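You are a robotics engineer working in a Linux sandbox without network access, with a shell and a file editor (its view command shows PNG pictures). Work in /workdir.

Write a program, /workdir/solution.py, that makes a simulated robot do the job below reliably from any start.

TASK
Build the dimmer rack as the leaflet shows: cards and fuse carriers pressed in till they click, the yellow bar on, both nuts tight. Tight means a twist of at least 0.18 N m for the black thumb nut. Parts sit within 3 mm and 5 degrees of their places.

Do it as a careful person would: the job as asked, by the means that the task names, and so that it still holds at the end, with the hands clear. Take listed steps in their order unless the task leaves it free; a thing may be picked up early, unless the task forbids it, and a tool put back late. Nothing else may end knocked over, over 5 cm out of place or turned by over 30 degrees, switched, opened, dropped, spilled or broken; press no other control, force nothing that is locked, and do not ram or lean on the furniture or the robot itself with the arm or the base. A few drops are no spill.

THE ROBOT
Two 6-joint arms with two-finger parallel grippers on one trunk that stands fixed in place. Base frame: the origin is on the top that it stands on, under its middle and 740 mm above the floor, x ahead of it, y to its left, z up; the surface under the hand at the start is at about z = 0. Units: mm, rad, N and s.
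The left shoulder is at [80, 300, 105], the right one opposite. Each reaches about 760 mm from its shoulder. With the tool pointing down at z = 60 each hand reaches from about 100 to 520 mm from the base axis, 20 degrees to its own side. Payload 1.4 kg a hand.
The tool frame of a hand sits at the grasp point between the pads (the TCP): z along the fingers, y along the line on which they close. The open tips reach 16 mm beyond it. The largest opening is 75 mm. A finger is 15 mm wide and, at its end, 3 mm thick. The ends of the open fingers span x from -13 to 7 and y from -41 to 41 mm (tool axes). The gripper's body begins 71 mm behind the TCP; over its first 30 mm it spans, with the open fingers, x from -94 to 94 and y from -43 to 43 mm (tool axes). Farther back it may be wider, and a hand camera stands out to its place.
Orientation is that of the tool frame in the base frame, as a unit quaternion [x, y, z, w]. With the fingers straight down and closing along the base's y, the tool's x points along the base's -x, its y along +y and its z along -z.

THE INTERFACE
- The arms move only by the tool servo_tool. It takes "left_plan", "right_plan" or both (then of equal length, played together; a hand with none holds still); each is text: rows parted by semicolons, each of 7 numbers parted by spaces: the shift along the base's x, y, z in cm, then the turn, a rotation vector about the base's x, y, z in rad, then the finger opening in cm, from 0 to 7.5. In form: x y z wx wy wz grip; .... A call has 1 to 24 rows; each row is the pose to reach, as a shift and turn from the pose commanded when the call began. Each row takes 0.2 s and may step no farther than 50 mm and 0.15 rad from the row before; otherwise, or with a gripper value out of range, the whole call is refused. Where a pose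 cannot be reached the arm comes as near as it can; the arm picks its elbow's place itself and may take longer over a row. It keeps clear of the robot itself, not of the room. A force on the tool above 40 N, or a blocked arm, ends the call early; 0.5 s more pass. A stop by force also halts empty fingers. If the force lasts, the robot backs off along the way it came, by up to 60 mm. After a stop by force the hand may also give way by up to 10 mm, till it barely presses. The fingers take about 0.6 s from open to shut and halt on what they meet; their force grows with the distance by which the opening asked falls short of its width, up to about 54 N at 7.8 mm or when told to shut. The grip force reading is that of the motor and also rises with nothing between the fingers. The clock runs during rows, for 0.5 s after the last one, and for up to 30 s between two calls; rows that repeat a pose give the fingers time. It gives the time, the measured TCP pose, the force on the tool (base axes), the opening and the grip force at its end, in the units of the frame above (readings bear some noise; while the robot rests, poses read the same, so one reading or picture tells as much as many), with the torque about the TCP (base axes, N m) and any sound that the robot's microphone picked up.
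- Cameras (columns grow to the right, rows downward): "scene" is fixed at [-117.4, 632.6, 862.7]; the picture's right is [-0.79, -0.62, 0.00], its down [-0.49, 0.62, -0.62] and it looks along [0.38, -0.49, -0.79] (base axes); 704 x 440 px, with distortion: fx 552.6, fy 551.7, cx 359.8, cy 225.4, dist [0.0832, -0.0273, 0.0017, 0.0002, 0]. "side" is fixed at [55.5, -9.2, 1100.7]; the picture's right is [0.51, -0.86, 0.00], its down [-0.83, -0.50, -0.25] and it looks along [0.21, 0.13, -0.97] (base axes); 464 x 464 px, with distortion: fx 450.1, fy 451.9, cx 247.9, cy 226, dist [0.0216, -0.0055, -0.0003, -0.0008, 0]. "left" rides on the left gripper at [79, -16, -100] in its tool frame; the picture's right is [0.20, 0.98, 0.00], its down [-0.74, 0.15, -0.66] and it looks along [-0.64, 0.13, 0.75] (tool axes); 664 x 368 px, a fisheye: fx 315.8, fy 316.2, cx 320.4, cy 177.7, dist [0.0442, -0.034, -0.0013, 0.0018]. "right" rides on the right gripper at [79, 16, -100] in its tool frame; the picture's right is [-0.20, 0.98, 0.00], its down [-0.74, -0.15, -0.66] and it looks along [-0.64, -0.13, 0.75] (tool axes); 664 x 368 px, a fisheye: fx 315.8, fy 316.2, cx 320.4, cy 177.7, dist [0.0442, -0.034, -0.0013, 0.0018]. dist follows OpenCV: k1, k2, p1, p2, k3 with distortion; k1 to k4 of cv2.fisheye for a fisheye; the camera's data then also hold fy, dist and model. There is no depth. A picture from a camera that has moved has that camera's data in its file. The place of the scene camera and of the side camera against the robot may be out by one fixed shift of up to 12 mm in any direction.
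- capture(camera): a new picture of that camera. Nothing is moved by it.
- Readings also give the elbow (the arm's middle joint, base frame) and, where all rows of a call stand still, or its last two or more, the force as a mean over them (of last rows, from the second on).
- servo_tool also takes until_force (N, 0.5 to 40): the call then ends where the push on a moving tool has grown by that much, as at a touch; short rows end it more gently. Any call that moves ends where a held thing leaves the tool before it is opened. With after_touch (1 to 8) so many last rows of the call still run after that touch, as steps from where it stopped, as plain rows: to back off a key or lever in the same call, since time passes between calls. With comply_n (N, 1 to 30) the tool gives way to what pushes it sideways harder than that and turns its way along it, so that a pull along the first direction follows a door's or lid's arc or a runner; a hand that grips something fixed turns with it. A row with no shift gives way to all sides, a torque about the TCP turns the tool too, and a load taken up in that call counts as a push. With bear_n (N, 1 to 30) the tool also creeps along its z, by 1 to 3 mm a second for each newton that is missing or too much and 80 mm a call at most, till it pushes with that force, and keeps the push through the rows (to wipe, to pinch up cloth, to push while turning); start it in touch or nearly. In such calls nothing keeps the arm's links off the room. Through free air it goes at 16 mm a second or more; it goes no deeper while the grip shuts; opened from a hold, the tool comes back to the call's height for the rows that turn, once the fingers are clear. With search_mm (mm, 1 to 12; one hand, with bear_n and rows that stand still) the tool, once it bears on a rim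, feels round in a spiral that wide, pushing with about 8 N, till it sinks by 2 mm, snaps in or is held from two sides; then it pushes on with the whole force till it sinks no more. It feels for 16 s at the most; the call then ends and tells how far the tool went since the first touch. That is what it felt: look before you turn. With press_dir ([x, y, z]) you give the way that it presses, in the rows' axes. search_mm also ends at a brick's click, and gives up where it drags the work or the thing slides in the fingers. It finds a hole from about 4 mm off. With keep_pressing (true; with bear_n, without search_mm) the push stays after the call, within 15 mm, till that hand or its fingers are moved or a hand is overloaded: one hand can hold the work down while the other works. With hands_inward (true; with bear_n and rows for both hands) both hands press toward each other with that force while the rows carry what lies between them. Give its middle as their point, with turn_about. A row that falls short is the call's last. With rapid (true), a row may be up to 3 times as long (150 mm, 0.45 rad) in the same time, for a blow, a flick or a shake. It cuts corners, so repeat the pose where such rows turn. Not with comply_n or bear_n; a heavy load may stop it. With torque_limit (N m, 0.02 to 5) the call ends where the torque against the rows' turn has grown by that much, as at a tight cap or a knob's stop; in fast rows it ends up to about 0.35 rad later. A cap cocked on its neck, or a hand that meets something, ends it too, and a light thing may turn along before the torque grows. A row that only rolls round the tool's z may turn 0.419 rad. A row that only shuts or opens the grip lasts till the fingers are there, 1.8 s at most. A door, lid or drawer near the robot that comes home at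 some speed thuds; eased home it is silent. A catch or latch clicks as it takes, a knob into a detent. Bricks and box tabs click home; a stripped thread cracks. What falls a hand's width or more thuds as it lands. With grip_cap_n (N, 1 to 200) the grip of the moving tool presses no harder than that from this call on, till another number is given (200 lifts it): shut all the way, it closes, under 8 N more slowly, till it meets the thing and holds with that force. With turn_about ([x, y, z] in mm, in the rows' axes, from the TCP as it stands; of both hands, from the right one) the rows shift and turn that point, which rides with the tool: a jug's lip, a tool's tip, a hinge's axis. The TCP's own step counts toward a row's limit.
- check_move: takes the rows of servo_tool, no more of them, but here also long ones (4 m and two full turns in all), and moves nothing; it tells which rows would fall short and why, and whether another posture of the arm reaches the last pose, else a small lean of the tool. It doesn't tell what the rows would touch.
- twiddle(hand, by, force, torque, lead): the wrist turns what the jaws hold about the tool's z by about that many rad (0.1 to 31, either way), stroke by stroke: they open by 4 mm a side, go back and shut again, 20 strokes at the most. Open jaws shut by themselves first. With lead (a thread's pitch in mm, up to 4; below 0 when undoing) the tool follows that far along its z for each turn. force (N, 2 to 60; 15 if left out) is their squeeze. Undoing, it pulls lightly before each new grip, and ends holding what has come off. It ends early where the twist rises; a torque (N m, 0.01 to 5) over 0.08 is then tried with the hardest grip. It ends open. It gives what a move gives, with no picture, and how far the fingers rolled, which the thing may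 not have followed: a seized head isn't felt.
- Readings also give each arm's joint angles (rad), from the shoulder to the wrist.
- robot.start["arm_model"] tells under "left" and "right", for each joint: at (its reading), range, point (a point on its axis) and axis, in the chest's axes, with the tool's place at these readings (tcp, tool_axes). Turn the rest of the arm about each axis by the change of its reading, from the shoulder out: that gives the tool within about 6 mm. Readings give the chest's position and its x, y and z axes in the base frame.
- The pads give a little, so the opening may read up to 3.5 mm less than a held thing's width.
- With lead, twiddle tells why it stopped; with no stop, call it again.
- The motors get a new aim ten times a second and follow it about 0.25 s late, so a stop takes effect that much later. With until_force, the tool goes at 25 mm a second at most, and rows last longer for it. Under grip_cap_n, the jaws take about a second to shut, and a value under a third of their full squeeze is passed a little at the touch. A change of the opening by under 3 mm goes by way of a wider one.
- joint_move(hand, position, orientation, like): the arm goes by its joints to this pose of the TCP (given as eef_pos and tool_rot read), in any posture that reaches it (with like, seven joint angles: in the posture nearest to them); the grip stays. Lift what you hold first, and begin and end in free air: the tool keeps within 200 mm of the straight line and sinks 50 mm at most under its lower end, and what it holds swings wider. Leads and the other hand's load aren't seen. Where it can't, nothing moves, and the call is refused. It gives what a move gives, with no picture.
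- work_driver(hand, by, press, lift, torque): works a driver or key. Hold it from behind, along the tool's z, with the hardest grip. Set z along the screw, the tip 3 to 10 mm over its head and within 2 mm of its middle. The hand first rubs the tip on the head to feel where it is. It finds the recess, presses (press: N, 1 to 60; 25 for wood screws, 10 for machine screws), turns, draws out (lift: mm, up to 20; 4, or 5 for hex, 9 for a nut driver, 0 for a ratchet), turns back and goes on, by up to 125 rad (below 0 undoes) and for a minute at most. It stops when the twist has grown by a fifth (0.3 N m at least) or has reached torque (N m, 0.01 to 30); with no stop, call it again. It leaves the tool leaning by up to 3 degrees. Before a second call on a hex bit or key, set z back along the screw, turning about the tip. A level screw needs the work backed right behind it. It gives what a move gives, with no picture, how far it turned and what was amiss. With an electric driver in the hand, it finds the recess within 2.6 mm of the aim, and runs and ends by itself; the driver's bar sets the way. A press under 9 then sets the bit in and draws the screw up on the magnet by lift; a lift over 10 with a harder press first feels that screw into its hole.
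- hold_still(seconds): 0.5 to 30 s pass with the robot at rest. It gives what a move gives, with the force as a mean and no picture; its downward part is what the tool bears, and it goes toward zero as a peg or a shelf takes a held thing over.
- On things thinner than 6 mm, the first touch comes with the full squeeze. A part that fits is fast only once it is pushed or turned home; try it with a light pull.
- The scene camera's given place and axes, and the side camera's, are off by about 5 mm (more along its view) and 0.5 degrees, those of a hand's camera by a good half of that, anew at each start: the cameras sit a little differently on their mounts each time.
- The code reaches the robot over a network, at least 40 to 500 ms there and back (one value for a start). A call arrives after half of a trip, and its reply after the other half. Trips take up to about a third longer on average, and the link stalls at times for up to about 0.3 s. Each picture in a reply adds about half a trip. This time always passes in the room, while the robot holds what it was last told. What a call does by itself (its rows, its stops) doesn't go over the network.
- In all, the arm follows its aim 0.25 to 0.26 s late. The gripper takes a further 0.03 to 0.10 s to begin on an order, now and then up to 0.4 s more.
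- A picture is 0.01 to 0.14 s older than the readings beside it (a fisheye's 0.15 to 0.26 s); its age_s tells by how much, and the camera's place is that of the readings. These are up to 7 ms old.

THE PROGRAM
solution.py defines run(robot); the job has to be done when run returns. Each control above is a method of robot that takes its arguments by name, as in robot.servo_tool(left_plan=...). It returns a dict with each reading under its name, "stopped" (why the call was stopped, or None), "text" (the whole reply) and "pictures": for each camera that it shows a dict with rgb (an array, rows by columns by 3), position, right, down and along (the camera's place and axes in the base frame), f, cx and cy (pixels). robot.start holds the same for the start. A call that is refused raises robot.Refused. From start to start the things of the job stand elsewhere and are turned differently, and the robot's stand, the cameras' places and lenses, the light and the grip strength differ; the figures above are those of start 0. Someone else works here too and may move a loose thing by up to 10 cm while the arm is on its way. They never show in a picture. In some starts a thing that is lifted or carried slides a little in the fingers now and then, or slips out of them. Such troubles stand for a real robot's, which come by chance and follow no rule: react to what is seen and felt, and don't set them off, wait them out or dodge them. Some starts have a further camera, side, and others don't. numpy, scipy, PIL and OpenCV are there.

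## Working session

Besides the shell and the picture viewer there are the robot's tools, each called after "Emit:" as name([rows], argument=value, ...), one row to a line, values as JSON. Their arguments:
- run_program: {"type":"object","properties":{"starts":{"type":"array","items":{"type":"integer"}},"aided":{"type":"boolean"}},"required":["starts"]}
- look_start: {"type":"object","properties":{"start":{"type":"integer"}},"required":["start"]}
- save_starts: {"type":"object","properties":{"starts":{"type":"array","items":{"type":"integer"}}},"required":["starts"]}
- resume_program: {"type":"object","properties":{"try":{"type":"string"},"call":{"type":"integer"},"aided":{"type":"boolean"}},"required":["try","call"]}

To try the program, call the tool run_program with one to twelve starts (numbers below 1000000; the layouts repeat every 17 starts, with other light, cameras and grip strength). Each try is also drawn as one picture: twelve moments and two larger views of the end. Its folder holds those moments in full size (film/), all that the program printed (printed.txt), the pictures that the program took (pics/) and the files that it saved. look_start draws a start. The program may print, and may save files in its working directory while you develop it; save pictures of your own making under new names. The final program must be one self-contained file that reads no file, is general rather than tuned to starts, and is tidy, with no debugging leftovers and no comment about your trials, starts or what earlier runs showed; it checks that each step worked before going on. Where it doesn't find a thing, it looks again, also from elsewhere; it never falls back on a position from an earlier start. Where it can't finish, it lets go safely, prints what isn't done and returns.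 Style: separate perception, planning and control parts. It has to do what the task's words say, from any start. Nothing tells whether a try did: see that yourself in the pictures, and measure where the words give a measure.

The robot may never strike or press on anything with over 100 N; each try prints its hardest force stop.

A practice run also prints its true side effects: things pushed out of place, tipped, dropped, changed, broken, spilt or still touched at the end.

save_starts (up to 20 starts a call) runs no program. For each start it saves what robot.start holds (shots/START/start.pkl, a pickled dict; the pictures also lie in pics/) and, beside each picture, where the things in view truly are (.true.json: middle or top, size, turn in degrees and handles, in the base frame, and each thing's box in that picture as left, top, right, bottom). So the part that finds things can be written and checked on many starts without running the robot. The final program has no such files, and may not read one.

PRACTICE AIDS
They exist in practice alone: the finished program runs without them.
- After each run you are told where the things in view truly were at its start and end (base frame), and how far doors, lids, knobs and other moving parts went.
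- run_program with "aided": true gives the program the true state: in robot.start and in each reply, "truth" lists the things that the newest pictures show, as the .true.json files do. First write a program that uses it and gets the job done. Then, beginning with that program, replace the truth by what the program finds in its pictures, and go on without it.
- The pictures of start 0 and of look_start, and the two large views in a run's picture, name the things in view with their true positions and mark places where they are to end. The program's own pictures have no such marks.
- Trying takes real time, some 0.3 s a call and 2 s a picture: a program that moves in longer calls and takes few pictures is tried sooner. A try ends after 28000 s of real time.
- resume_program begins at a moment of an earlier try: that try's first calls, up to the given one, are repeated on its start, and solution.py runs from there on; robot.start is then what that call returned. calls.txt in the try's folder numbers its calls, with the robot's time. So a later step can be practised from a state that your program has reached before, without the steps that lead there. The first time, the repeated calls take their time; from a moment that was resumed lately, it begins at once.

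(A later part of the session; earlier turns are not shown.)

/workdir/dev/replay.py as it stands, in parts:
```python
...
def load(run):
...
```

View /workdir/runs/031_start8514/film/01_51s.png

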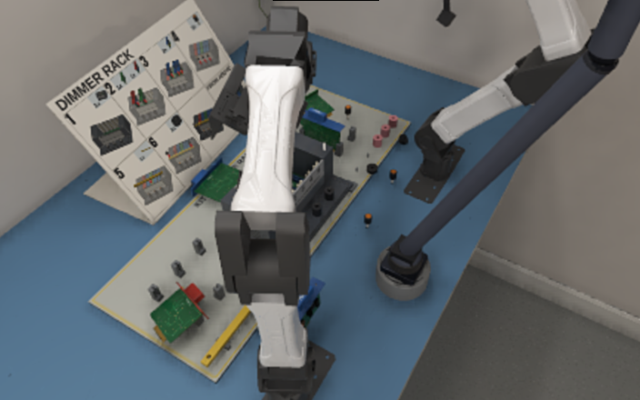

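```bash
cd /workdir; cat dev/hooks.py | head -80; python3 - <<'E'
import pickle,numpy as np
d=pickle.load(open('runs/031_start8514/dev.pkl','rb'))
print(type(d), d.keys() if hasattr(d,'keys') else len(d))
E
sed -n 1,26p runs/031_start8514/calls.txt | cut -c1-200
```

```text
# ---- development only: logs everything to files
import pickle,traceback,sys,time,base64,zlib
np.set_printoptions(precision=2,suppress=True,linewidth=200)
DEV=dict(views=[],calls=[],log=open('dev.txt','w'),n=0,scene=None,truth=None,t0=time.time(),points={})
RESUME=globals().get('RESUME');SUBSETS=globals().get('SUBSETS',{})
def log(*a):
    print('[%d c%d v%d cpu%.0f]'%(time.time()-DEV['t0'],DEV['n'],len(DEV['views']),time.process_time()),*a,file=DEV['log'],flush=True)
def true_of(word,near=None):
    return [(t['centre'],t.get('yaw'),t.get('tilt')) for t in DEV['truth'] or [] if word in t['name']]
def true_near(arm,p=None):
    p=arm.tool[:3,3] if arm else p;B=inv(DEV['scene'].models['left'].stand);out=[]
    for t in DEV['truth'] or []:
        if any(w in t['name'] for w in('card','fuse','nut','bar')): out.append((np.linalg.norm((np.array(t['centre'])-apply(B,p))*[1,1,.3]),t['name'][:5],t['centre'],t.get('yaw'),t.get('tilt')))
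    return min(out)[1:] if out else ''
LIMIT=globals().get('LIMIT',4500)
class TimeUp(BaseException): pass
class Spy:
    def __init__(s,r): s._r=r;s.start=dict(r.start);s.Refused=r.Refused;DEV['truth']=r.start.get('truth')
    def __getattr__(s,name):
        def f(**kw):
            if time.time()-DEV['t0']>LIMIT: raise TimeUp()
            try: rep=getattr(s._r,name)(**kw)
            except s.Refused as e:
                log('REFUSED',name,str(e)[:300]);raise
            DEV['n']+=1
            if rep.get('truth'): DEV['truth']=rep['truth']
            DEV['calls'].append((name,kw,{k:v for k,v in rep.items() if k not in('pictures','text')}))
            if name!='capture':
                h=kw.get('hand') or('left' if 'left_plan' in kw else 'right')
                odd={k:v for k,v in rep.items() if not k.startswith(('left_','right_','chest','stop')) and k not in('pictures','text','truth','time') and 'joints allow' not in k}
                log('   ',name,h,{k:(v.count(';')+1 if k.endswith('plan') else v) for k,v in kw.items()},'t',rep.get('time'),'F',rep.get(h+'_mean force',rep.get(h+'_force')),'Mz',rep.get(h+'_ft_torque')[2],'gap',rep.get(h+'_finger_gap'),rep.get(h+'_finger_force'),rep['stopped'] or '',odd or '')
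            return rep
        return f
_snap=Scene.snap
def snap(self,hand):
    DEV['scene']=self;v=_snap(self,hand);v.number=len(DEV['views']);v.truth=DEV['truth']
    v.parts=[(p.kind,self.pose_of(p)) for p in self.parts];v.call=DEV['n'];DEV['views'].append(v);return v
Scene.snap=snap
def state(sc):
    return dict(models={h:dict(x=m.x,stand=m.stand,sightings=list(m.sightings),finger_sighting=m.finger_sighting) for h,m in sc.models.items()},leaflet=[T for _,T in sc.leaflet],white=dict(sc.white),
        parts=[{k:(v and v.name if k=='place' else v) for k,v in vars(p).items() if k!='body'} for p in sc.parts],lens=DEV['lens'],rng=sc.rng.bit_generator.state,
        arms={h:{k:(v and sc.parts.index(v) if k=='load' else list(v) if k=='offsets' else v) for k,v in vars(a).items() if k not in('robot','model','arms')} for h,a in sc.arms.items()})
def restore(sc,S):
    for h,m in sc.models.items():
        d=S['models'][h];m.stand=d['stand'];m.sightings=list(d['sightings']);m.finger_sighting=d['finger_sighting'];m.adopt(d['x'])
    sc.leaflet=[(LEAFLET,T) for T in S['leaflet']];sc.white=S['white'];sc.parts=[];sc.rng.bit_generator.state=S['rng']
    for d in S['parts']:
        p=Part(d['kind'],d['T'],d['information']);vars(p).update(d);p.place=next((q for q in PLACES if q.name==d['place']),None);sc.parts.append(p)
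    for h,a in sc.arms.items():
        vars(a).update(S['arms'][h]);a.load=None if a.load is None else sc.parts[a.load]
def checkpoint(job,place):
    DEV['points'][DEV['n']]=dict(state(job.scene),place=place.name);log('CHECKPOINT',place.name)
def dump():
    sc=DEV['scene']
    if sc is None: return
    pickle.dump(dict(state(sc),views=[dict(rgb=v.rgb,hand=v.hand,stances=v.stances,camera=v.camera,white=v.white,sighting=v.sighting,truth=v.truth,parts=v.parts,call=v.call) for v in DEV['views']],calls=DEV['calls'],points=DEV['points']),open('dev.pkl','wb'))
_run=run
def run(robot):
    spy=Spy(robot)
    if RESUME:
        S=pickle.loads(zlib.decompress(base64.b64decode(RESUME)));DEV['n']=S['n']
        spy.start['pictures']={h:dict(p,rgb=np.zeros((368,664,3))) for h,p in S['lens'].items()}
        def survey(self):
            restore(self.scene,S);DEV['scene']=self.scene
        Job.survey=survey
        del STEPS[:[any(p.name==S['place'] for p in s) for s in STEPS].index(True)]
        if S.get('only'): STEPS[:]=[[p for p in s if any(w in p.name for w in S['only'])] for s in STEPS]
    else:
        key=tuple(round(v) for v in robot.start['pictures']['scene']['position'])
        if key in SUBSETS: STEPS[:]=[[p for p in s if any(w in p.name for w in SUBSETS[key])] for s in STEPS]
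    DEV['lens']={h:{k:spy.start['pictures'][h][k] for k in('f','fy','cx','cy','dist')} for h in HANDS}
    try: _run(spy)
    except TimeUp: log('TIME UP');print('TIME UP')
    except Exception: log(traceback.format_exc());print(traceback.format_exc()[-300:])
    dump();print('calls',DEV['n'],'views',len(DEV['views']),'cpu %.0f'%time.process_time(),'real %.0f'%(time.time()-DEV['t0']))
def describe(G,g):
    T=G.T[g];return 'w%.0f@%s z%s x%s'%(G.width[g],apply(T,(0,0,10)).round(),T[:3,2].round(1),T[:3,0].round(1))
<class 'dict'> dict_keys(['models', 'leaflet', 'white', 'parts', 'lens', 'rng', 'arms', 'views', 'calls', 'points'])
1 3.0 s servo_tool
2 6.1 s servo_tool
3 11.7 s servo_tool
4 14.5 s servo_tool
5 20.3 s servo_tool
6 23.1 s servo_tool
7 23.3 s capture
8 26.9 s servo_tool
9 27.0 s capture
10 32.7 s servo_tool
11 35.7 s servo_tool
12 37.9 s servo_tool
13 40.6 s servo_tool
14 42.3 s servo_tool
15 44.8 s servo_tool
16 46.4 s servo_tool
17 48.1 s servo_tool
18 49.5 s servo_tool
19 50.7 s servo_tool
20 53.9 s servo_tool
21 54.0 s capture
22 57.0 s servo_tool
23 59.2 s servo_tool
24 63.7 s servo_tool
25 63.9 s capture
26 68.7 s servo_tool
```

```bash
cd /workdir; sed -n 1,172p src/a_base.py; sed -n 1,184p src/f_plan.py
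```

```text
import collections
import functools
import math

import cv2
import numpy as np
from scipy import ndimage
from scipy.spatial import ConvexHull
from scipy.spatial.transform import Rotation

# =====================================================================================
# Geometry helpers (mm, rad; poses are 4 x 4 matrices)
# =====================================================================================

EX, EY, EZ = np.eye(3)
ORIGIN = np.eye(4)
HANDS = ("left", "right")


def other_hand(hand):
    return "right" if hand == "left" else "left"


def unit(v):
    v = np.asarray(v, float)
    return v / np.maximum(np.linalg.norm(v, axis=-1, keepdims=True), 1e-12)


def rot(vector):
    return Rotation.from_rotvec(np.asarray(vector, float)).as_matrix()


def rotvec(matrix):
    return Rotation.from_matrix(matrix).as_rotvec()


def pose(R=np.eye(3), p=(0.0, 0.0, 0.0)):
    R, p = np.asarray(R, float), np.asarray(p, float)
    T = np.zeros(np.broadcast_shapes(R.shape[:-2], p.shape[:-1]) + (4, 4))
    T[..., :3, :3], T[..., :3, 3], T[..., 3, 3] = R, p, 1.0
    return T


def shift(x=0.0, y=0.0, z=0.0):
    return pose(p=(x, y, z))


def spin(axis, angle):
    return pose(rot(np.multiply.outer(angle, axis)))


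def inv(T):
    R = np.swapaxes(T[..., :3, :3], -1, -2)
    return pose(R, -(R @ T[..., :3, 3:])[..., 0])


def apply(T, points):
    """Points (n x 3) moved by a pose, or by each of a stack of poses."""
    points = np.asarray(points, float)
    if points.ndim == 1:
        return T[..., :3, :3] @ points + T[..., :3, 3]
    return points @ np.swapaxes(T[..., :3, :3], -1, -2) + T[..., None, :3, 3]


def moved(T, by):
    """The pose shifted along the axes that it is given in."""
    return pose(T[..., :3, :3], T[..., :3, 3] + by)


def small(step):
    """The pose for a shift and a rotation vector, given as six numbers."""
    step = np.asarray(step, float)
    return pose(rot(step[..., 3:].reshape(-1, 3)).reshape(step.shape[:-1] + (3, 3)), step[..., :3])


def six(T):
    return np.concatenate([T[..., :3, 3], rotvec(T[..., :3, :3].reshape(-1, 3, 3)).reshape(T.shape[:-2] + (3,))], -1)


def frame(z, y_hint):
    """Axes with the given z and a y as near to the hint as can be."""
    z = unit(z)
    x = unit(np.cross(y_hint, z))
    return np.stack([x, np.cross(z, x), np.broadcast_to(z, x.shape)], axis=-1)


def gap_between(A, B):
    """Distance and angle between two poses."""
    cosine = ((A[..., :3, :3] * B[..., :3, :3]).sum(axis=(-1, -2)) - 1) / 2
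    return np.linalg.norm(A[..., :3, 3] - B[..., :3, 3], axis=-1), np.arccos(np.clip(cosine, -1, 1))


def blend(A, B, share):
    turn = rotvec(B[:3, :3] @ A[:3, :3].T)
    share = np.asarray(share, float)
    return pose(rot(np.multiply.outer(share, turn)) @ A[:3, :3],
                A[:3, 3] + np.multiply.outer(share, B[:3, 3] - A[:3, 3]))


# =====================================================================================
# Arm kinematics. Both arms use one convention: yaw, three pitches, wrist yaw, roll.
# =====================================================================================

ARM_BASE = {"left": np.array([60.0, 300.0, 105.0]), "right": np.array([60.0, -300.0, 105.0])}
SHOULDER_OUT, UPPER_ARM, FOREARM, WRIST_LINK = 20.0, 264.0, (245.0, 60.0), 74.0
WRIST_TO_TCP = np.array([44.0, 0.0, 166.3])
TOOL_AT_ZERO = np.array([[0.0, 0.0, 1.0], [0.0, 1.0, 0.0], [-1.0, 0.0, 0.0]])
JOINT_LOW = np.array([-2.5, -1.5359, -1.5359, -1.5359, -1.5359, -2.0595])
JOINT_HIGH = np.array([2.5, 2.0595, 1.4835, 1.5359, 1.5359, 2.0595])


def axis_turn(axis, angle):
    c, s = np.cos(angle), np.sin(angle)
    i, j = (axis + 1) % 3, (axis + 2) % 3
    R = np.zeros(np.shape(angle) + (3, 3))
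    R[..., axis, axis], R[..., i, i], R[..., j, j], R[..., i, j], R[..., j, i] = 1.0, c, c, -s, s
    return R


def arm_chain(hand, q):
    """Shoulder, elbow, forearm end and wrist points, the joint axes and the tool's pose."""
    q = np.asarray(q, float)
    R1 = axis_turn(2, q[..., 0])
    R2 = R1 @ axis_turn(1, q[..., 1])
    R3 = R2 @ axis_turn(1, q[..., 2])
    R4 = R3 @ axis_turn(1, q[..., 3])
    R5 = R4 @ axis_turn(2, q[..., 4])
    tool = R5 @ axis_turn(0, q[..., 5]) @ TOOL_AT_ZERO
    shoulder = ARM_BASE[hand] + SHOULDER_OUT * R1[..., 0]
    elbow = shoulder + UPPER_ARM * R2[..., 2]
    fore = elbow + FOREARM[0] * R3[..., 0] + FOREARM[1] * R3[..., 2]
    wrist = fore + WRIST_LINK * R4[..., 0]
    points = np.stack([shoulder, elbow, fore, wrist], axis=-2)
    axes = np.stack([R1[..., 2], R1[..., 1], R1[..., 1], R1[..., 1], R4[..., 2], R5[..., 0]], axis=-2)
    return points, axes, pose(tool, wrist + tool @ WRIST_TO_TCP)


def forward(hand, q):
    return arm_chain(hand, q)[2]


def inverse(hand, T):
    """Joint angles for tool poses, and their least distance from a joint's end (below 0: out of reach)."""
    R = T[..., :3, :3]
    wrist = T[..., :3, 3] - R @ WRIST_TO_TCP - ARM_BASE[hand]
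    yaw = np.arctan2(wrist[..., 1], wrist[..., 0])
    M = axis_turn(2, -yaw) @ R @ TOOL_AT_ZERO.T
    wrist_yaw = np.arcsin(np.clip(M[..., 1, 0], -1, 1))
    pitch = np.arctan2(-M[..., 2, 0], M[..., 0, 0])
    pitch = np.where(pitch < -2.0, pitch + 2 * math.pi, pitch)
    roll = np.arctan2(-M[..., 1, 2], M[..., 1, 1])
    out = np.hypot(wrist[..., 0], wrist[..., 1]) - SHOULDER_OUT - WRIST_LINK * np.cos(pitch)
    up = wrist[..., 2] + WRIST_LINK * np.sin(pitch)
    span, fore = np.hypot(out, up), math.hypot(*FOREARM)
    cosine = (span ** 2 - UPPER_ARM ** 2 - fore ** 2) / (2 * UPPER_ARM * fore)
    bend = np.arccos(np.clip(cosine, -1, 1))
    shoulder = np.arctan2(out, up) - np.arctan2(fore * np.sin(bend), UPPER_ARM + fore * np.cos(bend))
    elbow = bend - math.atan2(FOREARM[0], FOREARM[1])
    q = np.stack([yaw, shoulder, elbow, pitch - shoulder - elbow, wrist_yaw, roll], axis=-1)
    margin = np.minimum(q - JOINT_LOW, JOINT_HIGH - q).min(axis=-1)
    return q, np.minimum(margin, np.where(cosine > 0.9, 3.0 * (0.96 - cosine), 1.0))


def gravity_torques(hand, q):
    """The torques (N m) with which the arm's own weight loads its joints."""
    points, axes, tool = arm_chain(hand, q)
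    shoulder, elbow, fore, wrist = np.moveaxis(points, -2, 0)
    weights = [(11.8, (shoulder + elbow) / 2), (9.8, (elbow + fore) / 2), (3.9, fore), (3.9, wrist),
               (7.8, apply(tool, (30.0, 0.0, -100.0)))]
    levers = [sum(weight * (at - pivot) for weight, at in weights[first:]) for pivot, first in
              zip((shoulder, shoulder, elbow, fore, wrist, wrist), (0, 0, 1, 3, 4, 4))]
    return (np.cross(np.stack(levers, axis=-2), -EZ) * axes).sum(axis=-1) / 1000


# =====================================================================================
# Planning, part 1: clearance, paths and places to look from
# =====================================================================================

TRAVEL_MARGIN, WIDE_MARGIN = 18.0, 48.0
REST = np.array([0.0, -0.62, -0.3, 1.3, 0.0, 0.0])
JOINT_COST = np.array([1.0, 1.0, 0.8, 0.5, 0.5, 0.4])
# Balls that fill the arm: the link, how far along it, and the radius.
LINK_BALLS = np.array([(0, 0.62, 42), (0, 0.8, 42), (0, 1.0, 50), (1, 0.04, 52), (1, 0.22, 48), (1, 0.4, 42),
                       (1, 0.6, 42), (1, 0.8, 42), (1, 1.0, 48), (2, 0.5, 42), (2, 1.0, 38), (3, 1.0, 42)])


def ball_clearance(centres, radii, obstacles, within):
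    """The least distance of each row of balls from the obstacles, at most the given bound."""
    best = np.full(len(centres), within, np.float32)
    for group in (radii < 6, radii >= 6):
        if group.any() and len(centres):
            points, size = np.float32(centres[:, group]), np.float32(radii[group])
            reach = within + size.max()
            low, high = points.min(axis=1) - reach, points.max(axis=1) + reach
            for body, T in obstacles:
                middle = apply(T, body.middle)
                near = np.flatnonzero(np.linalg.norm(middle - np.clip(middle, low, high), axis=1) < body.radius)
                if len(near):
                    local = (points[near] - np.float32(T[:3, 3])) @ np.float32(T[:3, :3])
                    best[near] = np.minimum(best[near], (body.distance(local, reach) - size).min(axis=1))
    return best


def guard_clearance(hand, q, opening):
    """How far a hand is from where the robot halts it to guard the arms' feet, its upper arm and the stand."""
    starts, ends, _, tool = link_ends(hand, q)
    out = 0.35 * opening
    balls = np.array([(0, 11 + out, 4, 20), (0, -11 - out, 4, 20), (-10, 17 + out, -55, 31), (-10, -17 - out, -55, 31),
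                      (-50, 0, -66, 70), (-44, 0, -130, 30), (*MOUNT[hand][:2, 3], -112, 25)])
    centres = np.concatenate([apply(tool, balls[:, :3]), ends[:, 1:3]], axis=1)
    rods = [(starts[:, :1], ends[:, :1], 36), (30 * EX, 400 * EZ - 153 * EX, 25)]
    for base in ARM_BASE.values():
        rods += [(base + (14, -86, -61), base + (14, 86, -61), 16), (base - 29 * EZ, base - 10 * EZ, 48)]
    room = np.inf
    for a, b, radius in rods:
        share = np.clip(((centres - a) * (b - a)).sum(axis=-1) / ((b - a) ** 2).sum(axis=-1), 0, 1)
        room = np.minimum(room, np.linalg.norm(centres - a - share[..., None] * (b - a), axis=-1) - radius)
    return (room - np.r_[balls[:, 3], 58, 35]).min(axis=1)


def arm_clearance(model, q, balls, obstacles, within=30.0):
    """The least distance from the obstacles for an arm at some joint readings, with balls that ride on its tool
    (a fingertip first)."""
    starts, ends, _, tool = link_ends(model.hand, q + model.bend(q))
    link, share = LINK_BALLS[:, 0].astype(int), LINK_BALLS[:, 1:2]
    centres = np.concatenate([apply(tool, balls[:, :3]), starts[:, link] * (1 - share) + ends[:, link] * share], 1)
    room = ball_clearance(apply(model.base, centres), np.r_[balls[:, 3], LINK_BALLS[:, 2]], obstacles, within)
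    return np.minimum(room, 3 * (guard_clearance(model.hand, q, 2 * balls[0, 1]) - 3))


def joint_distance(a, b):
    return np.linalg.norm((b - a) * JOINT_COST, axis=-1)


def joint_line(a, b, step=0.035):
    return np.linspace(a, b, int(joint_distance(a, b) / step) + 2)


def plan_path(model, start, goal, balls, obstacles, rng, margin):
    """Joint readings along a way that keeps clear by a margin, or by half of it if need be.
    Near its ends it may be as tight as they are; what they graze is no excuse for grazing anything else.
    None if no way is found."""
    ends, groups = np.array([start, goal]), [[]]
    for thing in obstacles:
        if arm_clearance(model, ends, balls, [thing], 5.0).min() < 4:
            groups.append([thing])
        else:
            groups[0].append(thing)
    end_rooms, end_tools = [arm_clearance(model, ends, balls, group, margin + 2) for group in groups], model.tool(ends)

    def free_part(a, b):
        """The line from a to b as far as it is free, and whether that is all of it."""
        line = joint_line(a, b)
        away = np.array([np.add(*np.multiply(gap_between(model.tool(line), T), [[1], [80]])) for T in end_tools])
        tight = np.any([arm_clearance(model, line, balls, group, needed + 1)
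                        < np.minimum(needed, (rooms[:, None] - 1.5 + 0.12 * away).min(axis=0))
                        for group, rooms in zip(groups, end_rooms)], axis=0)
        return line[:np.argmax(np.r_[tight, True])], not tight.any()

    def stations(count):
        """Free joint readings, some between the ends and drawn back, some above either end; the nearest first."""
        share = np.clip(rng.uniform(-0.4, 1.4, (count, 1)), 0, 1)
        between = start + share * (goal - start) + rng.uniform(0.1, 1.2, (count, 1)) * (
            rng.normal(0, 0.25, (count, 6)) / JOINT_COST + (0, -0.4, -0.15, 0, 0, 0))
        lifts = rng.uniform(15, 130, (count // 4, 1, 1)) * (EZ + rng.normal(0, 0.3, (count // 4, 2, 3)))
        above = model.joints(moved(end_tools, lifts).reshape(-1, 4, 4))[0]
        q = np.clip(np.r_[between, above], JOINT_LOW + 0.08, JOINT_HIGH - 0.08)
        q = q[model.joints(model.tool(q))[1] > 0.02]
        q = q[arm_clearance(model, q, balls, obstacles, needed + 1) > needed]
        return q[np.argsort(joint_distance(start, q) + joint_distance(q, goal))]

    def grow(ways, target):
        """Carries the nearest of some ways on towards a target. Gives it, and whether it has got there."""
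        way = min(ways, key=lambda way: joint_distance(way[-1], target))
        line, arrived = free_part(way[-1], target)
        if arrived or len(line) > 6:
            way = way + [line[-1 if arrived else -4]]
            ways.append(way)
        return way, arrived

    def shortened(way):
        if len(way) < 3:
            return way
        skip = next((k for k in range(len(way) - 1, 1, -1) if free_part(way[0], way[k])[1]), 1)
        return way[:1] + shortened(way[skip:])

    needed, forward_ways, backward_ways = margin, [[start]], [[goal]]
    if free_part(start, goal)[1]:
        return ends
    for needed in margin * np.array([1, 1, 1, 0.8, 0.65, 0.5, 0.5, 0.5]):
        for target in stations(16):
            there, back = grow(forward_ways, target)[0], grow(backward_ways, target)[0]
            if free_part(there[-1], back[-1])[1]:
                return np.array(shortened(there + back[::-1]))
    return None


class Sight:
    """Points that are to be seen, and how well the views so far pin each of them down."""

    def __init__(self, points, distance, normals=None):
        self.points, self.distance, self.normals = np.asarray(points, float), distance, normals
        self.information = np.tile(np.eye(3) / 4, (len(self.points), 1, 1))

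    def quality(self, cameras, lens, free_cells):
        """How well each camera would show each point if nothing but its own fingers were in the way."""
        seen = apply(inv(cameras), self.points)
        pixels, span = lens.project(seen), np.linalg.norm(seen, axis=-1)
        column, row = np.moveaxis(np.clip(pixels // 2, 0, np.array(free_cells.shape[::-1]) - 1).astype(int), -1, 0)
        rays = (self.points - cameras[:, None, :3, 3]) / span[..., None]
        facing = np.clip(-1.5 * (rays * (EZ if self.normals is None else self.normals)).sum(axis=-1), 0, 1)
        return free_cells[row, column] * facing * np.minimum(self.distance / span, 1.15) ** 2, rays, span

    def unhidden(self, camera, rays, span, things):
        return cast(things, camera[:3, 3], rays)[0] > span - 3

    def gain(self, quality, rays):
        doubt = np.linalg.inv(self.information)
        across = np.trace(doubt, axis1=1, axis2=2) - np.einsum("...pi,pij,...pj->...p", rays, doubt, rays)
        return np.log1p(quality * across).mean(axis=-1)

    def note(self, camera, lens, free_cells, things):
        quality, rays, span = (a[0] for a in self.quality(camera[None], lens, free_cells))
        quality = quality * self.unhidden(camera, rays, span, things)
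        self.information += quality[:, None, None] * (np.eye(3) - rays[:, :, None] * rays[:, None])

    def drop_seen(self):
        """Keeps only the points that have hardly been seen so far."""
        seen = np.trace(self.information, axis1=1, axis2=2)
        kept = seen < seen.min() + 0.6
        self.points, self.information = self.points[kept], self.information[kept]


def plan_views(model, now, sight, lens, free_cells, balls, obstacles, things, rng):
    """Joint readings from which the camera adds most to the sight, the best first, with their gains."""
    count = 5000
    doubt = np.trace(np.linalg.inv(sight.information), axis1=1, axis2=2)
    aims = sight.points[rng.choice(len(doubt), count, p=doubt / doubt.sum())]
    rays = unit(rng.normal(0, 1, (count, 3)) * (1, 1, 0.5) - 1.1 * EZ)
    clear = lens.cell_rays[(free_cells > 0.9) & (lens.cell_rays[..., 2] > 0.85)]
    turns = frame(rays, rng.normal(0, 1, (count, 3))) @ np.swapaxes(frame(rng.choice(clear, count), EY), 1, 2)
    cameras = pose(turns, aims - rays * sight.distance * rng.uniform(0.85, 1.5, (count, 1)))
    q, margin = model.joints(cameras @ inv(model.mount))
    usable = np.flatnonzero((margin > 0.07) & (abs(q[:, 0]) < 1.7) & (rays[:, 2] < -0.1))[:500]
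    q, cameras = q[usable], cameras[usable]
    if not len(q):
        return []
    free = np.flatnonzero(arm_clearance(model, q, balls, obstacles, TRAVEL_MARGIN + 1) > TRAVEL_MARGIN)
    q, cameras = q[free], cameras[free]
    quality, rays, span = sight.quality(cameras, lens, free_cells)
    handy = 1 / (1 + 0.08 * joint_distance(now, q))
    ranked = []
    for k in np.argsort(-sight.gain(quality, rays) * handy)[:20]:
        gain = sight.gain(quality[k] * sight.unhidden(cameras[k], rays[k], span[k], things), rays[k])
        ranked.append((gain * handy[k], q[k]))
    return sorted(ranked, key=lambda pair: -pair[0])
```

```bash
cd /workdir; python3 - <<'E'
import pickle,numpy as np
np.set_printoptions(precision=2,suppress=True,linewidth=200)
for run in ('031_start8514','029_start5114'):
    d=pickle.load(open('runs/%s/dev.pkl'%run,'rb'))
    print(run)
    last=None
    for i,(n,kw,rep) in enumerate(d['calls']):
        if n=='capture': 
            if rep.get('truth') and i<30:
                print('     truth',[(t['name'],t['centre'],t.get('yaw'),t.get('tilt'),t.get('size')) for t in rep['truth'] if 'card' in t['name'] and np.hypot(t['centre'][0]-60,t['centre'][1]-300)<190])
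            continue
        if 'left_plan' in kw:
            odd=[k for k in rep if 'leant' in k]
            if odd or i<26: print(i+1,np.array(rep['left_joint angles']),odd,(rep['stopped'] or '')[:30])
    v=d['views']
    print([(t['name'],t['centre'],t.get('yaw'),t.get('tilt')) for t in v[12]['truth'] if 'card' in t['name']])
E
ls shots | head -30; python3 - <<'E'
import json,glob
for f in glob.glob('/workdir/shots/*/pics/*scene*.true.json'):
    d=json.load(open(f)); L=d if isinstance(d,list) else d.get('things',d)
    import numpy as np
    for t in L:
        if any(w in t['name'] for w in('card','bar','fuse','nut')):
            c=t.get('centre') or t.get('top')
            for s in (1,-1):
                r=np.hypot(c[0]-60,c[1]-300*s)
                if r<150: print(f.split('/')[3],t['name'],c,t.get('yaw'),t.get('tilt'),round(r))
E
```

```text
031_start8514
1 [-0.02 -0.62  0.    1.27  1.3   1.56 -0.01] [] 
3 [ 0.92 -0.56  0.    2.16  1.43  2.31 -1.7 ] ['the left upper arm leant on something, up to 9 N'] 
4 [ 0.77 -0.57  0.    2.02  1.41  2.19 -1.41] [] 
5 [ 0.19 -0.12  0.    1.37  1.41  1.69  1.06] [] 
6 [0.04 0.12 0.   1.33 1.45 1.49 1.72] [] 
     truth [('triac card', [109.0, 191.0, 61.0], -136.0, 5, [26.0, 112.0, 100.0])]
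8 [1.09 0.5  0.   0.74 1.41 1.46 1.74] [] 
     truth [('triac card', [110.0, 192.0, 58.0], -142.0, 2, [26.0, 112.0, 100.0])]
10 [ 1.19  0.09  0.    1.4   1.45  2.22 -0.99] ['the left upper arm leant on something, up to 7 N'] 
11 [ 1.18  0.17  0.    1.27  1.45  2.08 -0.47] [] 
12 [ 1.21 -0.05  0.    1.37  1.43  1.93  0.06] ['the left upper arm leant on something, up to 44 N'] stopped in row 8 (left hand): 
13 [ 1.19  0.07  0.    1.29  1.42  2.08 -0.36] ['the left upper arm leant on something, up to 14 N'] 
14 [ 1.06  0.02  0.    1.33  1.41  2.08 -0.94] ['the left upper arm leant on something, up to 46 N'] stopped in row 6 (left hand): 
15 [ 1.17  0.07  0.    1.28  1.43  2.08 -0.44] ['the left upper arm leant on something, up to 23 N'] 
16 [ 1.05  0.    0.    1.27  1.43  2.04 -0.39] ['the left upper arm leant on something, up to 22 N'] stopped in row 4 (left hand): 
17 [ 1.16  0.07  0.    1.29  1.43  2.08 -0.43] [] 
18 [ 1.02 -0.02  0.    1.28  1.41  2.02 -0.38] ['the left upper arm leant on something, up to 27 N'] stopped in row 4 (left hand): 
20 [ 0.37  0.14  0.    1.43  1.44  2.13 -1.5 ] [] 
     truth [('triac card', [101.0, 188.0, 61.0], 180.0, 3, [26.0, 112.0, 100.0])]
22 [ 0.74 -0.23  0.    1.64  1.44  1.73 -0.29] ['the left upper arm leant on something, up to 55 N'] stopped in row 11 (left hand):
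23 [ 0.63 -0.12  0.    1.57  1.44  1.85 -0.69] ['the left upper arm leant on something, up to 28 N'] 
24 [ 0.62 -0.18  0.    1.61  1.39  1.14  0.43] [] 
     truth [('triac card', [100.0, 188.0, 61.0], 178.0, 3, [26.0, 112.0, 100.0])]
26 [-0.29 -0.03  0.    1.51  1.46  0.59  1.76] [] 
     truth [('triac card', [100.0, 188.0, 61.0], 178.0, 3, [26.0, 112.0, 100.0])]
[('power card', [302.0, 285.0, 34.0], -168.0, 79), ('triac card', [99.0, 187.0, 60.0], 175.0, 2), ('control card', [415.0, -320.0, 16.0], -16.0, 81), ('triac card', [320.0, -226.0, 60.0], -90.0, 2), ('triac card', [452.0, -7.0, 19.0], 95.0, 90)]
029_start5114
1 [-0.02 -0.61  0.    1.27  1.3   1.56 -0.01] [] 
3 [ 0.92 -0.56  0.    2.16  1.43  2.3  -1.71] ['the left upper arm leant on something, up to 5 N'] 
4 [ 0.77 -0.56  0.    2.01  1.41  2.19 -1.41] [] 
5 [ 0.2  -0.12  0.    1.37  1.41  1.7   1.07] [] 
6 [0.04 0.11 0.   1.34 1.44 1.49 1.72] [] 
     truth [('triac card', [109.0, 191.0, 61.0], -136.0, 5, [26.0, 112.0, 100.0])]
8 [1.09 0.5  0.   0.74 1.41 1.46 1.74] [] 
     truth [('triac card', [105.0, 190.0, 62.0], -170.0, 5, [26.0, 112.0, 100.0])]
10 [ 1.19  0.09  0.    1.41  1.44  2.21 -1.  ] [] 
11 [ 1.23 -0.03  0.    1.71  1.45  2.4  -1.66] [] 
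     truth [('triac card', [103.0, 189.0, 61.0], -175.0, 4, [26.0, 112.0, 100.0])]
13 [ 1.12 -0.07  0.    1.67  1.44  2.32 -1.49] ['the left upper arm leant on something, up to 44 N'] stopped in row 5 (left hand): 
14 [ 1.23 -0.03  0.    1.71  1.45  2.4  -1.66] ['the left upper arm leant on something, up to 17 N'] 
15 [ 1.07 -0.1   0.    1.65  1.44  2.29 -1.42] ['the left upper arm leant on something, up to 42 N'] stopped in row 6 (left hand): 
17 [ 1.06 -0.12  0.    1.66  1.44  2.28 -1.42] ['the left upper arm leant on something, up to 39 N'] stopped in row 3 (left hand): 
18 [ 1.07 -0.1   0.    1.65  1.44  2.29 -1.42] ['the left upper arm leant on something, up to 13 N'] 
19 [ 1.09 -0.19  0.    1.71  1.32  2.41 -1.55] ['the left upper arm leant on something, up to 43 N'] stopped in row 4 (left hand): 
20 [ 1.08 -0.1   0.    1.66  1.43  2.29 -1.42] ['the left upper arm leant on something, up to 13 N'] 
21 [ 0.55 -0.12  0.    1.81  1.4   2.34 -1.97] [] 
     truth [('triac card', [101.0, 188.0, 61.0], -179.0, 4, [26.0, 112.0, 100.0])]
23 [ 0.5  -0.5   0.    1.76  1.4   1.66  0.55] [] 
24 [ 0.46 -0.56  0.    1.81  1.35  1.41  1.18] [] 
     truth [('triac card', [101.0, 188.0, 61.0], 179.0, 4, [26.0, 112.0, 100.0])]
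26 [0.77 0.24 0.   1.43 0.79 1.11 1.76] [] 
     truth [('triac card', [101.0, 188.0, 61.0], 179.0, 4, [26.0, 112.0, 100.0])]
     truth [('triac card', [101.0, 188.0, 61.0], 178.0, 4, [26.0, 112.0, 100.0])]
43 [ 0.81 -0.79  0.    2.22  1.35  1.89 -1.78] ['the left upper arm leant on something, up to 37 N'] stopped in row 17 (left hand):
44 [ 0.62 -0.74  0.    2.16  1.38  1.8  -1.5 ] ['the left upper arm leant on something, up to 20 N'] 
[('power card', [302.0, 285.0, 34.0], -168.0, 79), ('triac card', [99.0, 187.0, 59.0], 175.0, 4), ('control card', [415.0, -320.0, 16.0], -16.0, 81), ('triac card', [320.0, -226.0, 60.0], -90.0, 2), ('triac card', [452.0, -7.0, 19.0], 95.0, 90)]
0
1
10
11
12
13
14
15
16
17
18
19
2
20
3
34
35
36
4
5
51
6
7
8
9
3 power card [198.0, 279.0, 24.0] 134.0 63 140
3 control card [162.0, -250.0, 9.0] -178.0 81 114
5 fuse carrier [195.0, -277.0, 20.0] -143.0 0 137
11 control card [146.0, -242.0, 9.0] -156.0 81 104
11 fuse carrier [176.0, -358.0, 20.0] -104.0 180 130
13 black thumb nut [114.0, -214.0, 8.0] 6.0 0 102
6 fuse carrier [171.0, -239.0, 20.0] -4.0 0 127
14 triac card [107.0, 190.0, 61.0] -136.0 2 120
14 fuse carrier [126.0, -212.0, 20.0] 148.0 0 110
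14 black thumb nut [164.0, -343.0, 11.0] -42.0 49 113
14 black thumb nut [179.0, -215.0, 16.0] -143.0 0 146
20 power card [198.0, 279.0, 24.0] 134.0 63 140
20 control card [162.0, -250.0, 9.0] -178.0 81 114
10 control card [197.0, -286.0, 25.0] -1.0 79 138
15 fuse carrier [174.0, -296.0, 20.0] -114.0 0 114
12 black thumb nut [159.0, -250.0, 8.0] -143.0 0 111
4 fuse carrier [148.0, -286.0, 8.0] -113.0 90 89
```

```bash
cd /workdir; grep -H "out of reach" runs/02[2-9]_*/dev.txt runs/031_*/dev.txt | sed -E 's/runs\///; s/\/dev.txt:\[[0-9]+ (c[0-9]+)[^]]*\]/ \1/; s/servo_tool//; s/hand out of reach, approached as far as the arm can//' | cut -c1-260 | head -40; sed -n 1,162p src/d_calib.py | grep -n -A22 "def joints"; cat src/k_job.py
```

```text
022_start36 c512      right {'right_plan': 24} t 1038.0 F [0.2, -0.2, 0.2] Mz 0.02 gap 75.0 0.2  {'right ': 'row 8 (row 8: the arm would meet the other arm; short by 30.0 mm and 0.07 rad)'}
022_start36 c513      right {'right_plan': 13} t 1039.0 F [0.0, 0.6, 0.3] Mz 0.01 gap 75.0 0.1  {'right ': 'row 1 (row 1: the arm would meet the other arm; short by 20.0 mm and 0.07 rad)'}
022_start36 c514      right {'right_plan': 14} t 1040.0 F [-0.1, -0.1, 0.5] Mz 0.0 gap 75.0 0.0  {'right ': 'row 1 (row 1: the arm would meet the other arm; short by 21.0 mm and 0.0 rad)'}
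022_start36 c515      right {'right_plan': 14} t 1041.1 F [0.1, -0.2, -0.7] Mz 0.0 gap 75.0 0.0  {'right ': 'row 1 (row 1: the arm would meet the other arm; short by 22.0 mm and 0.0 rad)'}
022_start36 c516      right {'right_plan': 17} t 1042.2 F [-0.2, -0.1, 0.0] Mz 0.0 gap 75.0 0.1  {'right ': 'row 1 (row 1: the arm would meet the other arm; short by 22.0 mm and 0.052 rad)'}
022_start36 c517      right {'right_plan': 14} t 1043.2 F [0.2, 1.8, -0.7] Mz 0.02 gap 75.0 0.0  {'right ': 'row 1 (row 1: the arm would meet the other arm; short by 21.0 mm and 0.0 rad)'}
022_start36 c518      right {'right_plan': 13} t 1044.3 F [0.0, 0.1, -0.5] Mz -0.03 gap 75.0 0.0  {'right ': 'row 1 (row 1: the arm would meet the other arm; short by 22.0 mm and 0.0 rad)'}
022_start36 c519      right {'right_plan': 14} t 1045.3 F [0.0, -0.3, -0.1] Mz 0.0 gap 75.0 0.0  {'right ': 'row 1 (row 1: the arm would meet the other arm; short by 20.0 mm and 0.0 rad)'}
022_start36 c520      right {'right_plan': 14} t 1046.3 F [-0.2, -0.1, 0.6] Mz 0.02 gap 75.0 0.1  {'right ': 'row 1 (row 1: the arm would meet the other arm; short by 20.0 mm and 0.0 rad)'}
022_start36 c521      right {'right_plan': 13} t 1047.4 F [-0.7, 0.0, 0.4] Mz -0.01 gap 75.0 0.1  {'right ': 'row 1 (row 1: the arm would meet the other arm; short by 17.0 mm and 0.07 rad)'}
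022_start36 c522      right {'right_plan': 13} t 1048.5 F [0.4, 0.3, 0.0] Mz -0.02 gap 75.0 0.0  {'right ': 'row 1 (row 1: the arm would meet the other arm; short by 22.0 mm and 0.052 rad)'}
022_start36 c523      right {'right_plan': 14} t 1049.7 F [0.2, 0.5, 0.0] Mz -0.02 gap 75.0 0.0  {'right ': 'row 1 (row 1: the arm would meet the other arm; short by 21.0 mm and 0.0 rad)'}
025_start1706 c485      right {'right_plan': 17} t 985.5 F [0.2, 0.8, 0.6] Mz 0.05 gap 25.5 0.1  {'right ': 'row 15 (row 15: the arm would meet the other arm; short by 10.0 mm and 0.035 rad)'}
025_start1713 c472      right {'right_plan': 7} t 927.7 F [0.6, 0.2, -1.2] Mz 0.0 gap 23.9 55.2  {'right ': "row 4 (row 4: the arm would meet the robot's body; short by 4.0 mm and 0.0 rad)"}
025_start1714 c550      right {'right_plan': 7, 'until_force': 12} t 1199.7 F [0.0, -0.6, 0.3] Mz 0.0 gap 41.9 0.1  {'right ': "row 4 (row 4: the arm would meet the robot's body; short by 5.0 mm and 0.0 rad)"}
027_start3408 c216      left {'left_plan': 8} t 486.5 F [7.2, -0.7, 16.4] Mz -0.14 gap 11.2 54.8  {'left ': "row 3 (row 3: the arm would meet the robot's body; short by 4.0 mm and 0.017 rad)", 'heard': 'snap'}
027_start3413 c476      right {'right_plan': 7} t 1014.8 F [-0.4, -0.7, -0.3] Mz -0.05 gap 24.4 55.0  {'right ': "row 4 (row 4: the arm would meet the robot's body; short by 6.0 mm and 0.0 rad)"}
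027_start3414 c245      right {'right_plan': 6} t 536.3 F [0.0, 1.5, 1.1] Mz -0.01 gap 18.3 0.1  {'right ': 'row 3 (row 3: the arm would meet the other arm; short by 6.0 mm and 0.0 rad)'}
029_start5110 c335      right {'right_plan': 8} t 752.7 F [0.9, 1.0, 7.0] Mz -0.04 gap 11.2 60.1  {'right ': 'row 4 (row 4: the arm would meet the other arm; short by 8.0 mm and 0.035 rad)'}
029_start5110 c336      right {'right_plan': 7} t 753.8 F [1.4, 0.2, 6.9] Mz 0.01 gap 11.2 60.5  {'right ': 'row 2 (row 2: the arm would meet the other arm; short by 8.0 mm and 0.035 rad)'}
029_start5110 c337      right {'right_plan': 7} t 755.0 F [0.2, 0.2, 7.2] Mz 0.0 gap 11.2 60.5  {'right ': 'row 2 (row 2: the arm would meet the other arm; short by 7.0 mm and 0.035 rad)'}
029_start5110 c338      right {'right_plan': 7} t 756.1 F [-0.8, -0.5, 7.5] Mz -0.01 gap 11.2 60.0  {'right ': 'row 2 (row 2: the arm would meet the other arm; short by 8.0 mm and 0.035 rad)'}
029_start5110 c339      right {'right_plan': 6} t 757.2 F [1.6, 0.0, 7.7] Mz -0.01 gap 11.2 60.3  {'right ': 'row 2 (row 2: the arm would meet the other arm; short by 8.0 mm and 0.035 rad)'}
031_start8508 c218      left {'left_plan': 8} t 503.1 F [5.2, -2.5, 17.0] Mz -0.09 gap 11.3 54.8  {'left ': "row 5 (row 5: the arm would meet the robot's body; short by 3.0 mm and 0.017 rad)", 'heard': 'snap'}
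031_start8508 c460      left {'left_plan': 9} t 1100.4 F [2.0, -0.5, 6.9] Mz -0.01 gap 14.2 54.2  {'left ': "row 4 (row 4: the arm would meet the robot's body; short by 6.0 mm and 0.035 rad)"}
031_start8508 c461      left {'left_plan': 7} t 1101.5 F [0.8, -1.1, 6.7] Mz 0.02 gap 14.2 55.5  {'left ': "row 2 (row 2: the arm would meet the robot's body; short by 9.0 mm and 0.035 rad)"}
031_start8508 c462      left {'left_plan': 7} t 1102.7 F [0.5, -0.1, 7.8] Mz 0.01 gap 14.2 54.6  {'left ': "row 2 (row 2: the arm would meet the robot's body; short by 8.0 mm and 0.035 rad)"}
031_start8508 c463      left {'left_plan': 7} t 1103.6 F [0.5, -0.6, 6.9] Mz 0.01 gap 14.2 54.7  {'left ': "row 1 (row 1: the arm would meet the robot's body; short by 3.0 mm and 0.017 rad)"}
031_start8508 c464      left {'left_plan': 7} t 1104.8 F [1.2, -1.0, 7.6] Mz 0.02 gap 14.2 54.5  {'left ': "row 2 (row 2: the arm would meet the robot's body; short by 7.0 mm and 0.035 rad)"}
031_start8508 c466      left {'left_plan': 12} t 1110.0 F [-3.1, -0.4, -0.5] Mz 0.01 gap 14.2 54.8 stopped in row 3 (left hand): the force on the tool passed its limit at 45 N (the readings are from after the stop); the commanded pose is now the measured one {
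39:    def joints(self, T):
40-        """The joint readings at which the tool truly has these poses, and how far they are from a limit."""
41-        true, margin = inverse(self.hand, inv(self.base) @ T)
42-        q = true - self.bend(true - self.x[6:12])
43-        read_margin = np.minimum(q - JOINT_LOW, JOINT_HIGH - q).min(axis=-1)
44-        return q, np.minimum(np.minimum(margin, read_margin), WRIST_LIMIT - abs(q[..., 4]))
45-
46-    def things(self, q, gap):
47-        """The arm as bodies with poses."""
48-        starts, ends, axis, tool = link_ends(self.hand, q + self.bend(q))
49-        links = self.base @ pose(frame(ends - starts, axis + 0.01), starts)
50-        return gripper_things(self.base @ tool, gap) + [(CAMERA_ARM, self.base @ tool)] + list(zip(LINKS, links))
51-
52-    def refit(self):
53-        """Fits the unknowns to all sightings, trusting those less that don't go with the rest."""
54-        q, seen, weight = (np.array(column) for column in zip(*self.sightings))
55-        x, probes = self.x, np.r_[np.zeros((1, len(self.x))), np.diag(1e-3 * self.SPREAD)]
56-        for round_ in range(5):
57-            trials = (x + probes)[:, None]
58-            misfit, weights = six(seen @ inv(self.camera(q, trials))), weight
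59-            if self.finger_sighting:
60-                mount, finger_weight = self.finger_sighting
61-                misfit = np.concatenate([misfit, six(mount @ inv(MOUNT[self.hand] @ small(trials[..., 18:])))], 1)


# =====================================================================================
# The job, part 4: what comes next
# =====================================================================================


class Job(Fitter):
    def unfinished(self, places):
        return [place for place in places if not any(part.place is place and part.fast for part in self.scene.parts)]

    def held(self):
        return [arm.load for arm in self.arms.values() if arm.load]

    def blockers(self, place):
        """The lying parts that another one would meet on its way into a place."""
        way = apply(moved(place.T, np.outer(np.linspace(0, place.leeway.rise, 4), EZ)), OUTLINES[place.kind])
        return [part for part in self.scene.lying() if part.body.distance(apply(inv(part.T), way), 5.0).min() < 1]

    def route_aside(self, part):
        return self.route_for(part, next(place for place in self.unfinished(PLACES) if place.kind == part.kind), True)

    def best_route(self, parts, places):
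        """The cheapest route of any of the parts to the first of the free places that has a good one."""
        routes = []
        for place in places:
            if not self.blockers(place):
                routes += filter(None, [self.route_for(part, place) for part in parts if part.kind == place.kind])
            if any(route.cost < DEAD_END for route in routes):
                break
        return min(routes, key=lambda route: route.cost, default=None)

    def follow(self, route):
        """Does the first step of a route."""
        if not route:
            raise Trouble("there is no way on for a part")
        log('  route', route.part.kind, self.scene.middle_of(route.part), 'held' if route.picks is None else 'pick' + ' cramped' * (route.picks.leeway.play < 16), route.hand, route.action, route.place.name, 'cost %.1f' % route.cost, describe(route.grips, route.grip), route.action == 'pass' and describe(route.grips, route.take), route.tool[:3, 3])  # DEV
        (self.pick if route.picks else {"pass": self.pass_over, "lay": self.lay, "fit": self.fit}[route.action])(route)

    def make_room(self, wanted, places):
        """Takes up a part that is in the way, or drags one that can't be taken up. Tells whether there was any."""
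        scene = self.scene
        hindrances = sum([scene.lying_on(part) for part in wanted] + [self.blockers(place) for place in places], [])
        spots = np.array([scene.middle_of(part) for part in wanted] + [place.T[:3, 3] for place in places])
        away = {part: part.body.distance(apply(inv(part.T), spots), 80.0).min() for part in scene.lying()}
        neighbours = [part for part in sorted(away, key=away.get)
                      if away[part] < 80 and not part.set_aside and not part.doubted]
        for part in dict.fromkeys(hindrances + wanted + neighbours):
            if not scene.lying_on(part):
                route = self.route_aside(part)
                if route and (part in hindrances or part not in wanted):
                    self.follow(route)
                    return True
                drag = not route and part.drags < 3 and plan_drag(scene.models, part, scene.things([part]))
                if drag:
                    log('  drag', part.kind, scene.middle_of(part), drag[0], drag[1][:3, 2], drag[2])  # DEV
                    self.drag(part, *drag)
                    return True
        return False

    def fetch(self, places):
        """Takes up a part for one of these places, or does what has to be done before that."""
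        scene, kinds = self.scene, [place.kind for place in places]
        wanted = [part for part in scene.lying() if part.kind in kinds and not part.doubted]
        route = self.best_route([part for part in wanted if not scene.lying_on(part)], places)
        missing = [kind for kind in kinds if scene.missing()[kind]]
        if route and route.cost < DEAD_END:
            self.follow(route)
        elif missing:
            self.search(missing[0])
        elif not self.make_room(wanted, places):
            route = self.best_route(wanted, places)
            if not route:
                for part in wanted:
                    part.misses += 1
                raise Trouble("no %s can be taken up" % kinds[0], self.scene.middle_of(wanted[0]))
            self.follow(route)

    def advance(self, places):
        """Does the next thing that brings a part nearer to one of these places."""
        held = self.held()
        for part in [] if held else self.scene.lying():
            part.place = next((place for place in places
                               if place.kind == part.kind and place.holds(part.T) and not part.stuck), None)
        started = [part for part in self.scene.parts if part.place in places]
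        if held:
            self.follow(not held[0].unsure and self.best_route(held, places) or self.route_aside(held[0]))
        elif started:
            (self.screw if started[0].kind == "nut" else self.press_home)(started[0])
        else:
            self.fetch(places)

    def attempt(self, action, *arguments):
        """Does something. If that goes wrong, or its sums don't work out, it looks at what has happened.
        Tells whether it has worked."""
        try:
            action(*arguments)
            return True
        except (Trouble, ValueError, IndexError) as trouble:
            log('TROUBLE', trouble, '' if isinstance(trouble, Trouble) else traceback.format_exc())  # DEV
            self.scene.unseen = []
            if getattr(trouble, "near", None) is not None and action != self.review:
                self.attempt(self.review, trouble.near)
            return False

    def finish(self, step):
        """Works at the places of one step till they are done, or till too much has gone wrong. Tells which."""
        turns, troubles = 10 + 24 * len(step), 10 + 5 * len(step)
        while self.unfinished(step) and turns and troubles:
            checkpoint(self, self.unfinished(step)[0])  # DEV
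            turns, troubles = turns - 1, troubles - (not self.attempt(self.advance, self.unfinished(step)))
        return not self.unfinished(step)

    def wind_up(self):
        """Lays aside whatever is still held, draws the arms back and tells how far the job has got."""
        for _ in range(6):
            if self.held():
                self.attempt(lambda: self.follow(self.route_aside(self.held()[0])))
        for arm in self.arms.values():
            any(self.attempt(self.park, arm) for _ in range(3))
        undone = [place.name for place in self.unfinished(PLACES)]
        print("Not done: " + ", ".join(undone) if undone else "The rack is built.")

    def build(self):
        if any(self.attempt(self.survey) for _ in range(2)):
            for kind in KIT:
                if self.scene.missing()[kind]:
                    self.attempt(self.search, kind)
            for step in STEPS:
                if not self.finish(step):
                    break
        self.wind_up()


def run(robot):
    Job(robot).build()
```

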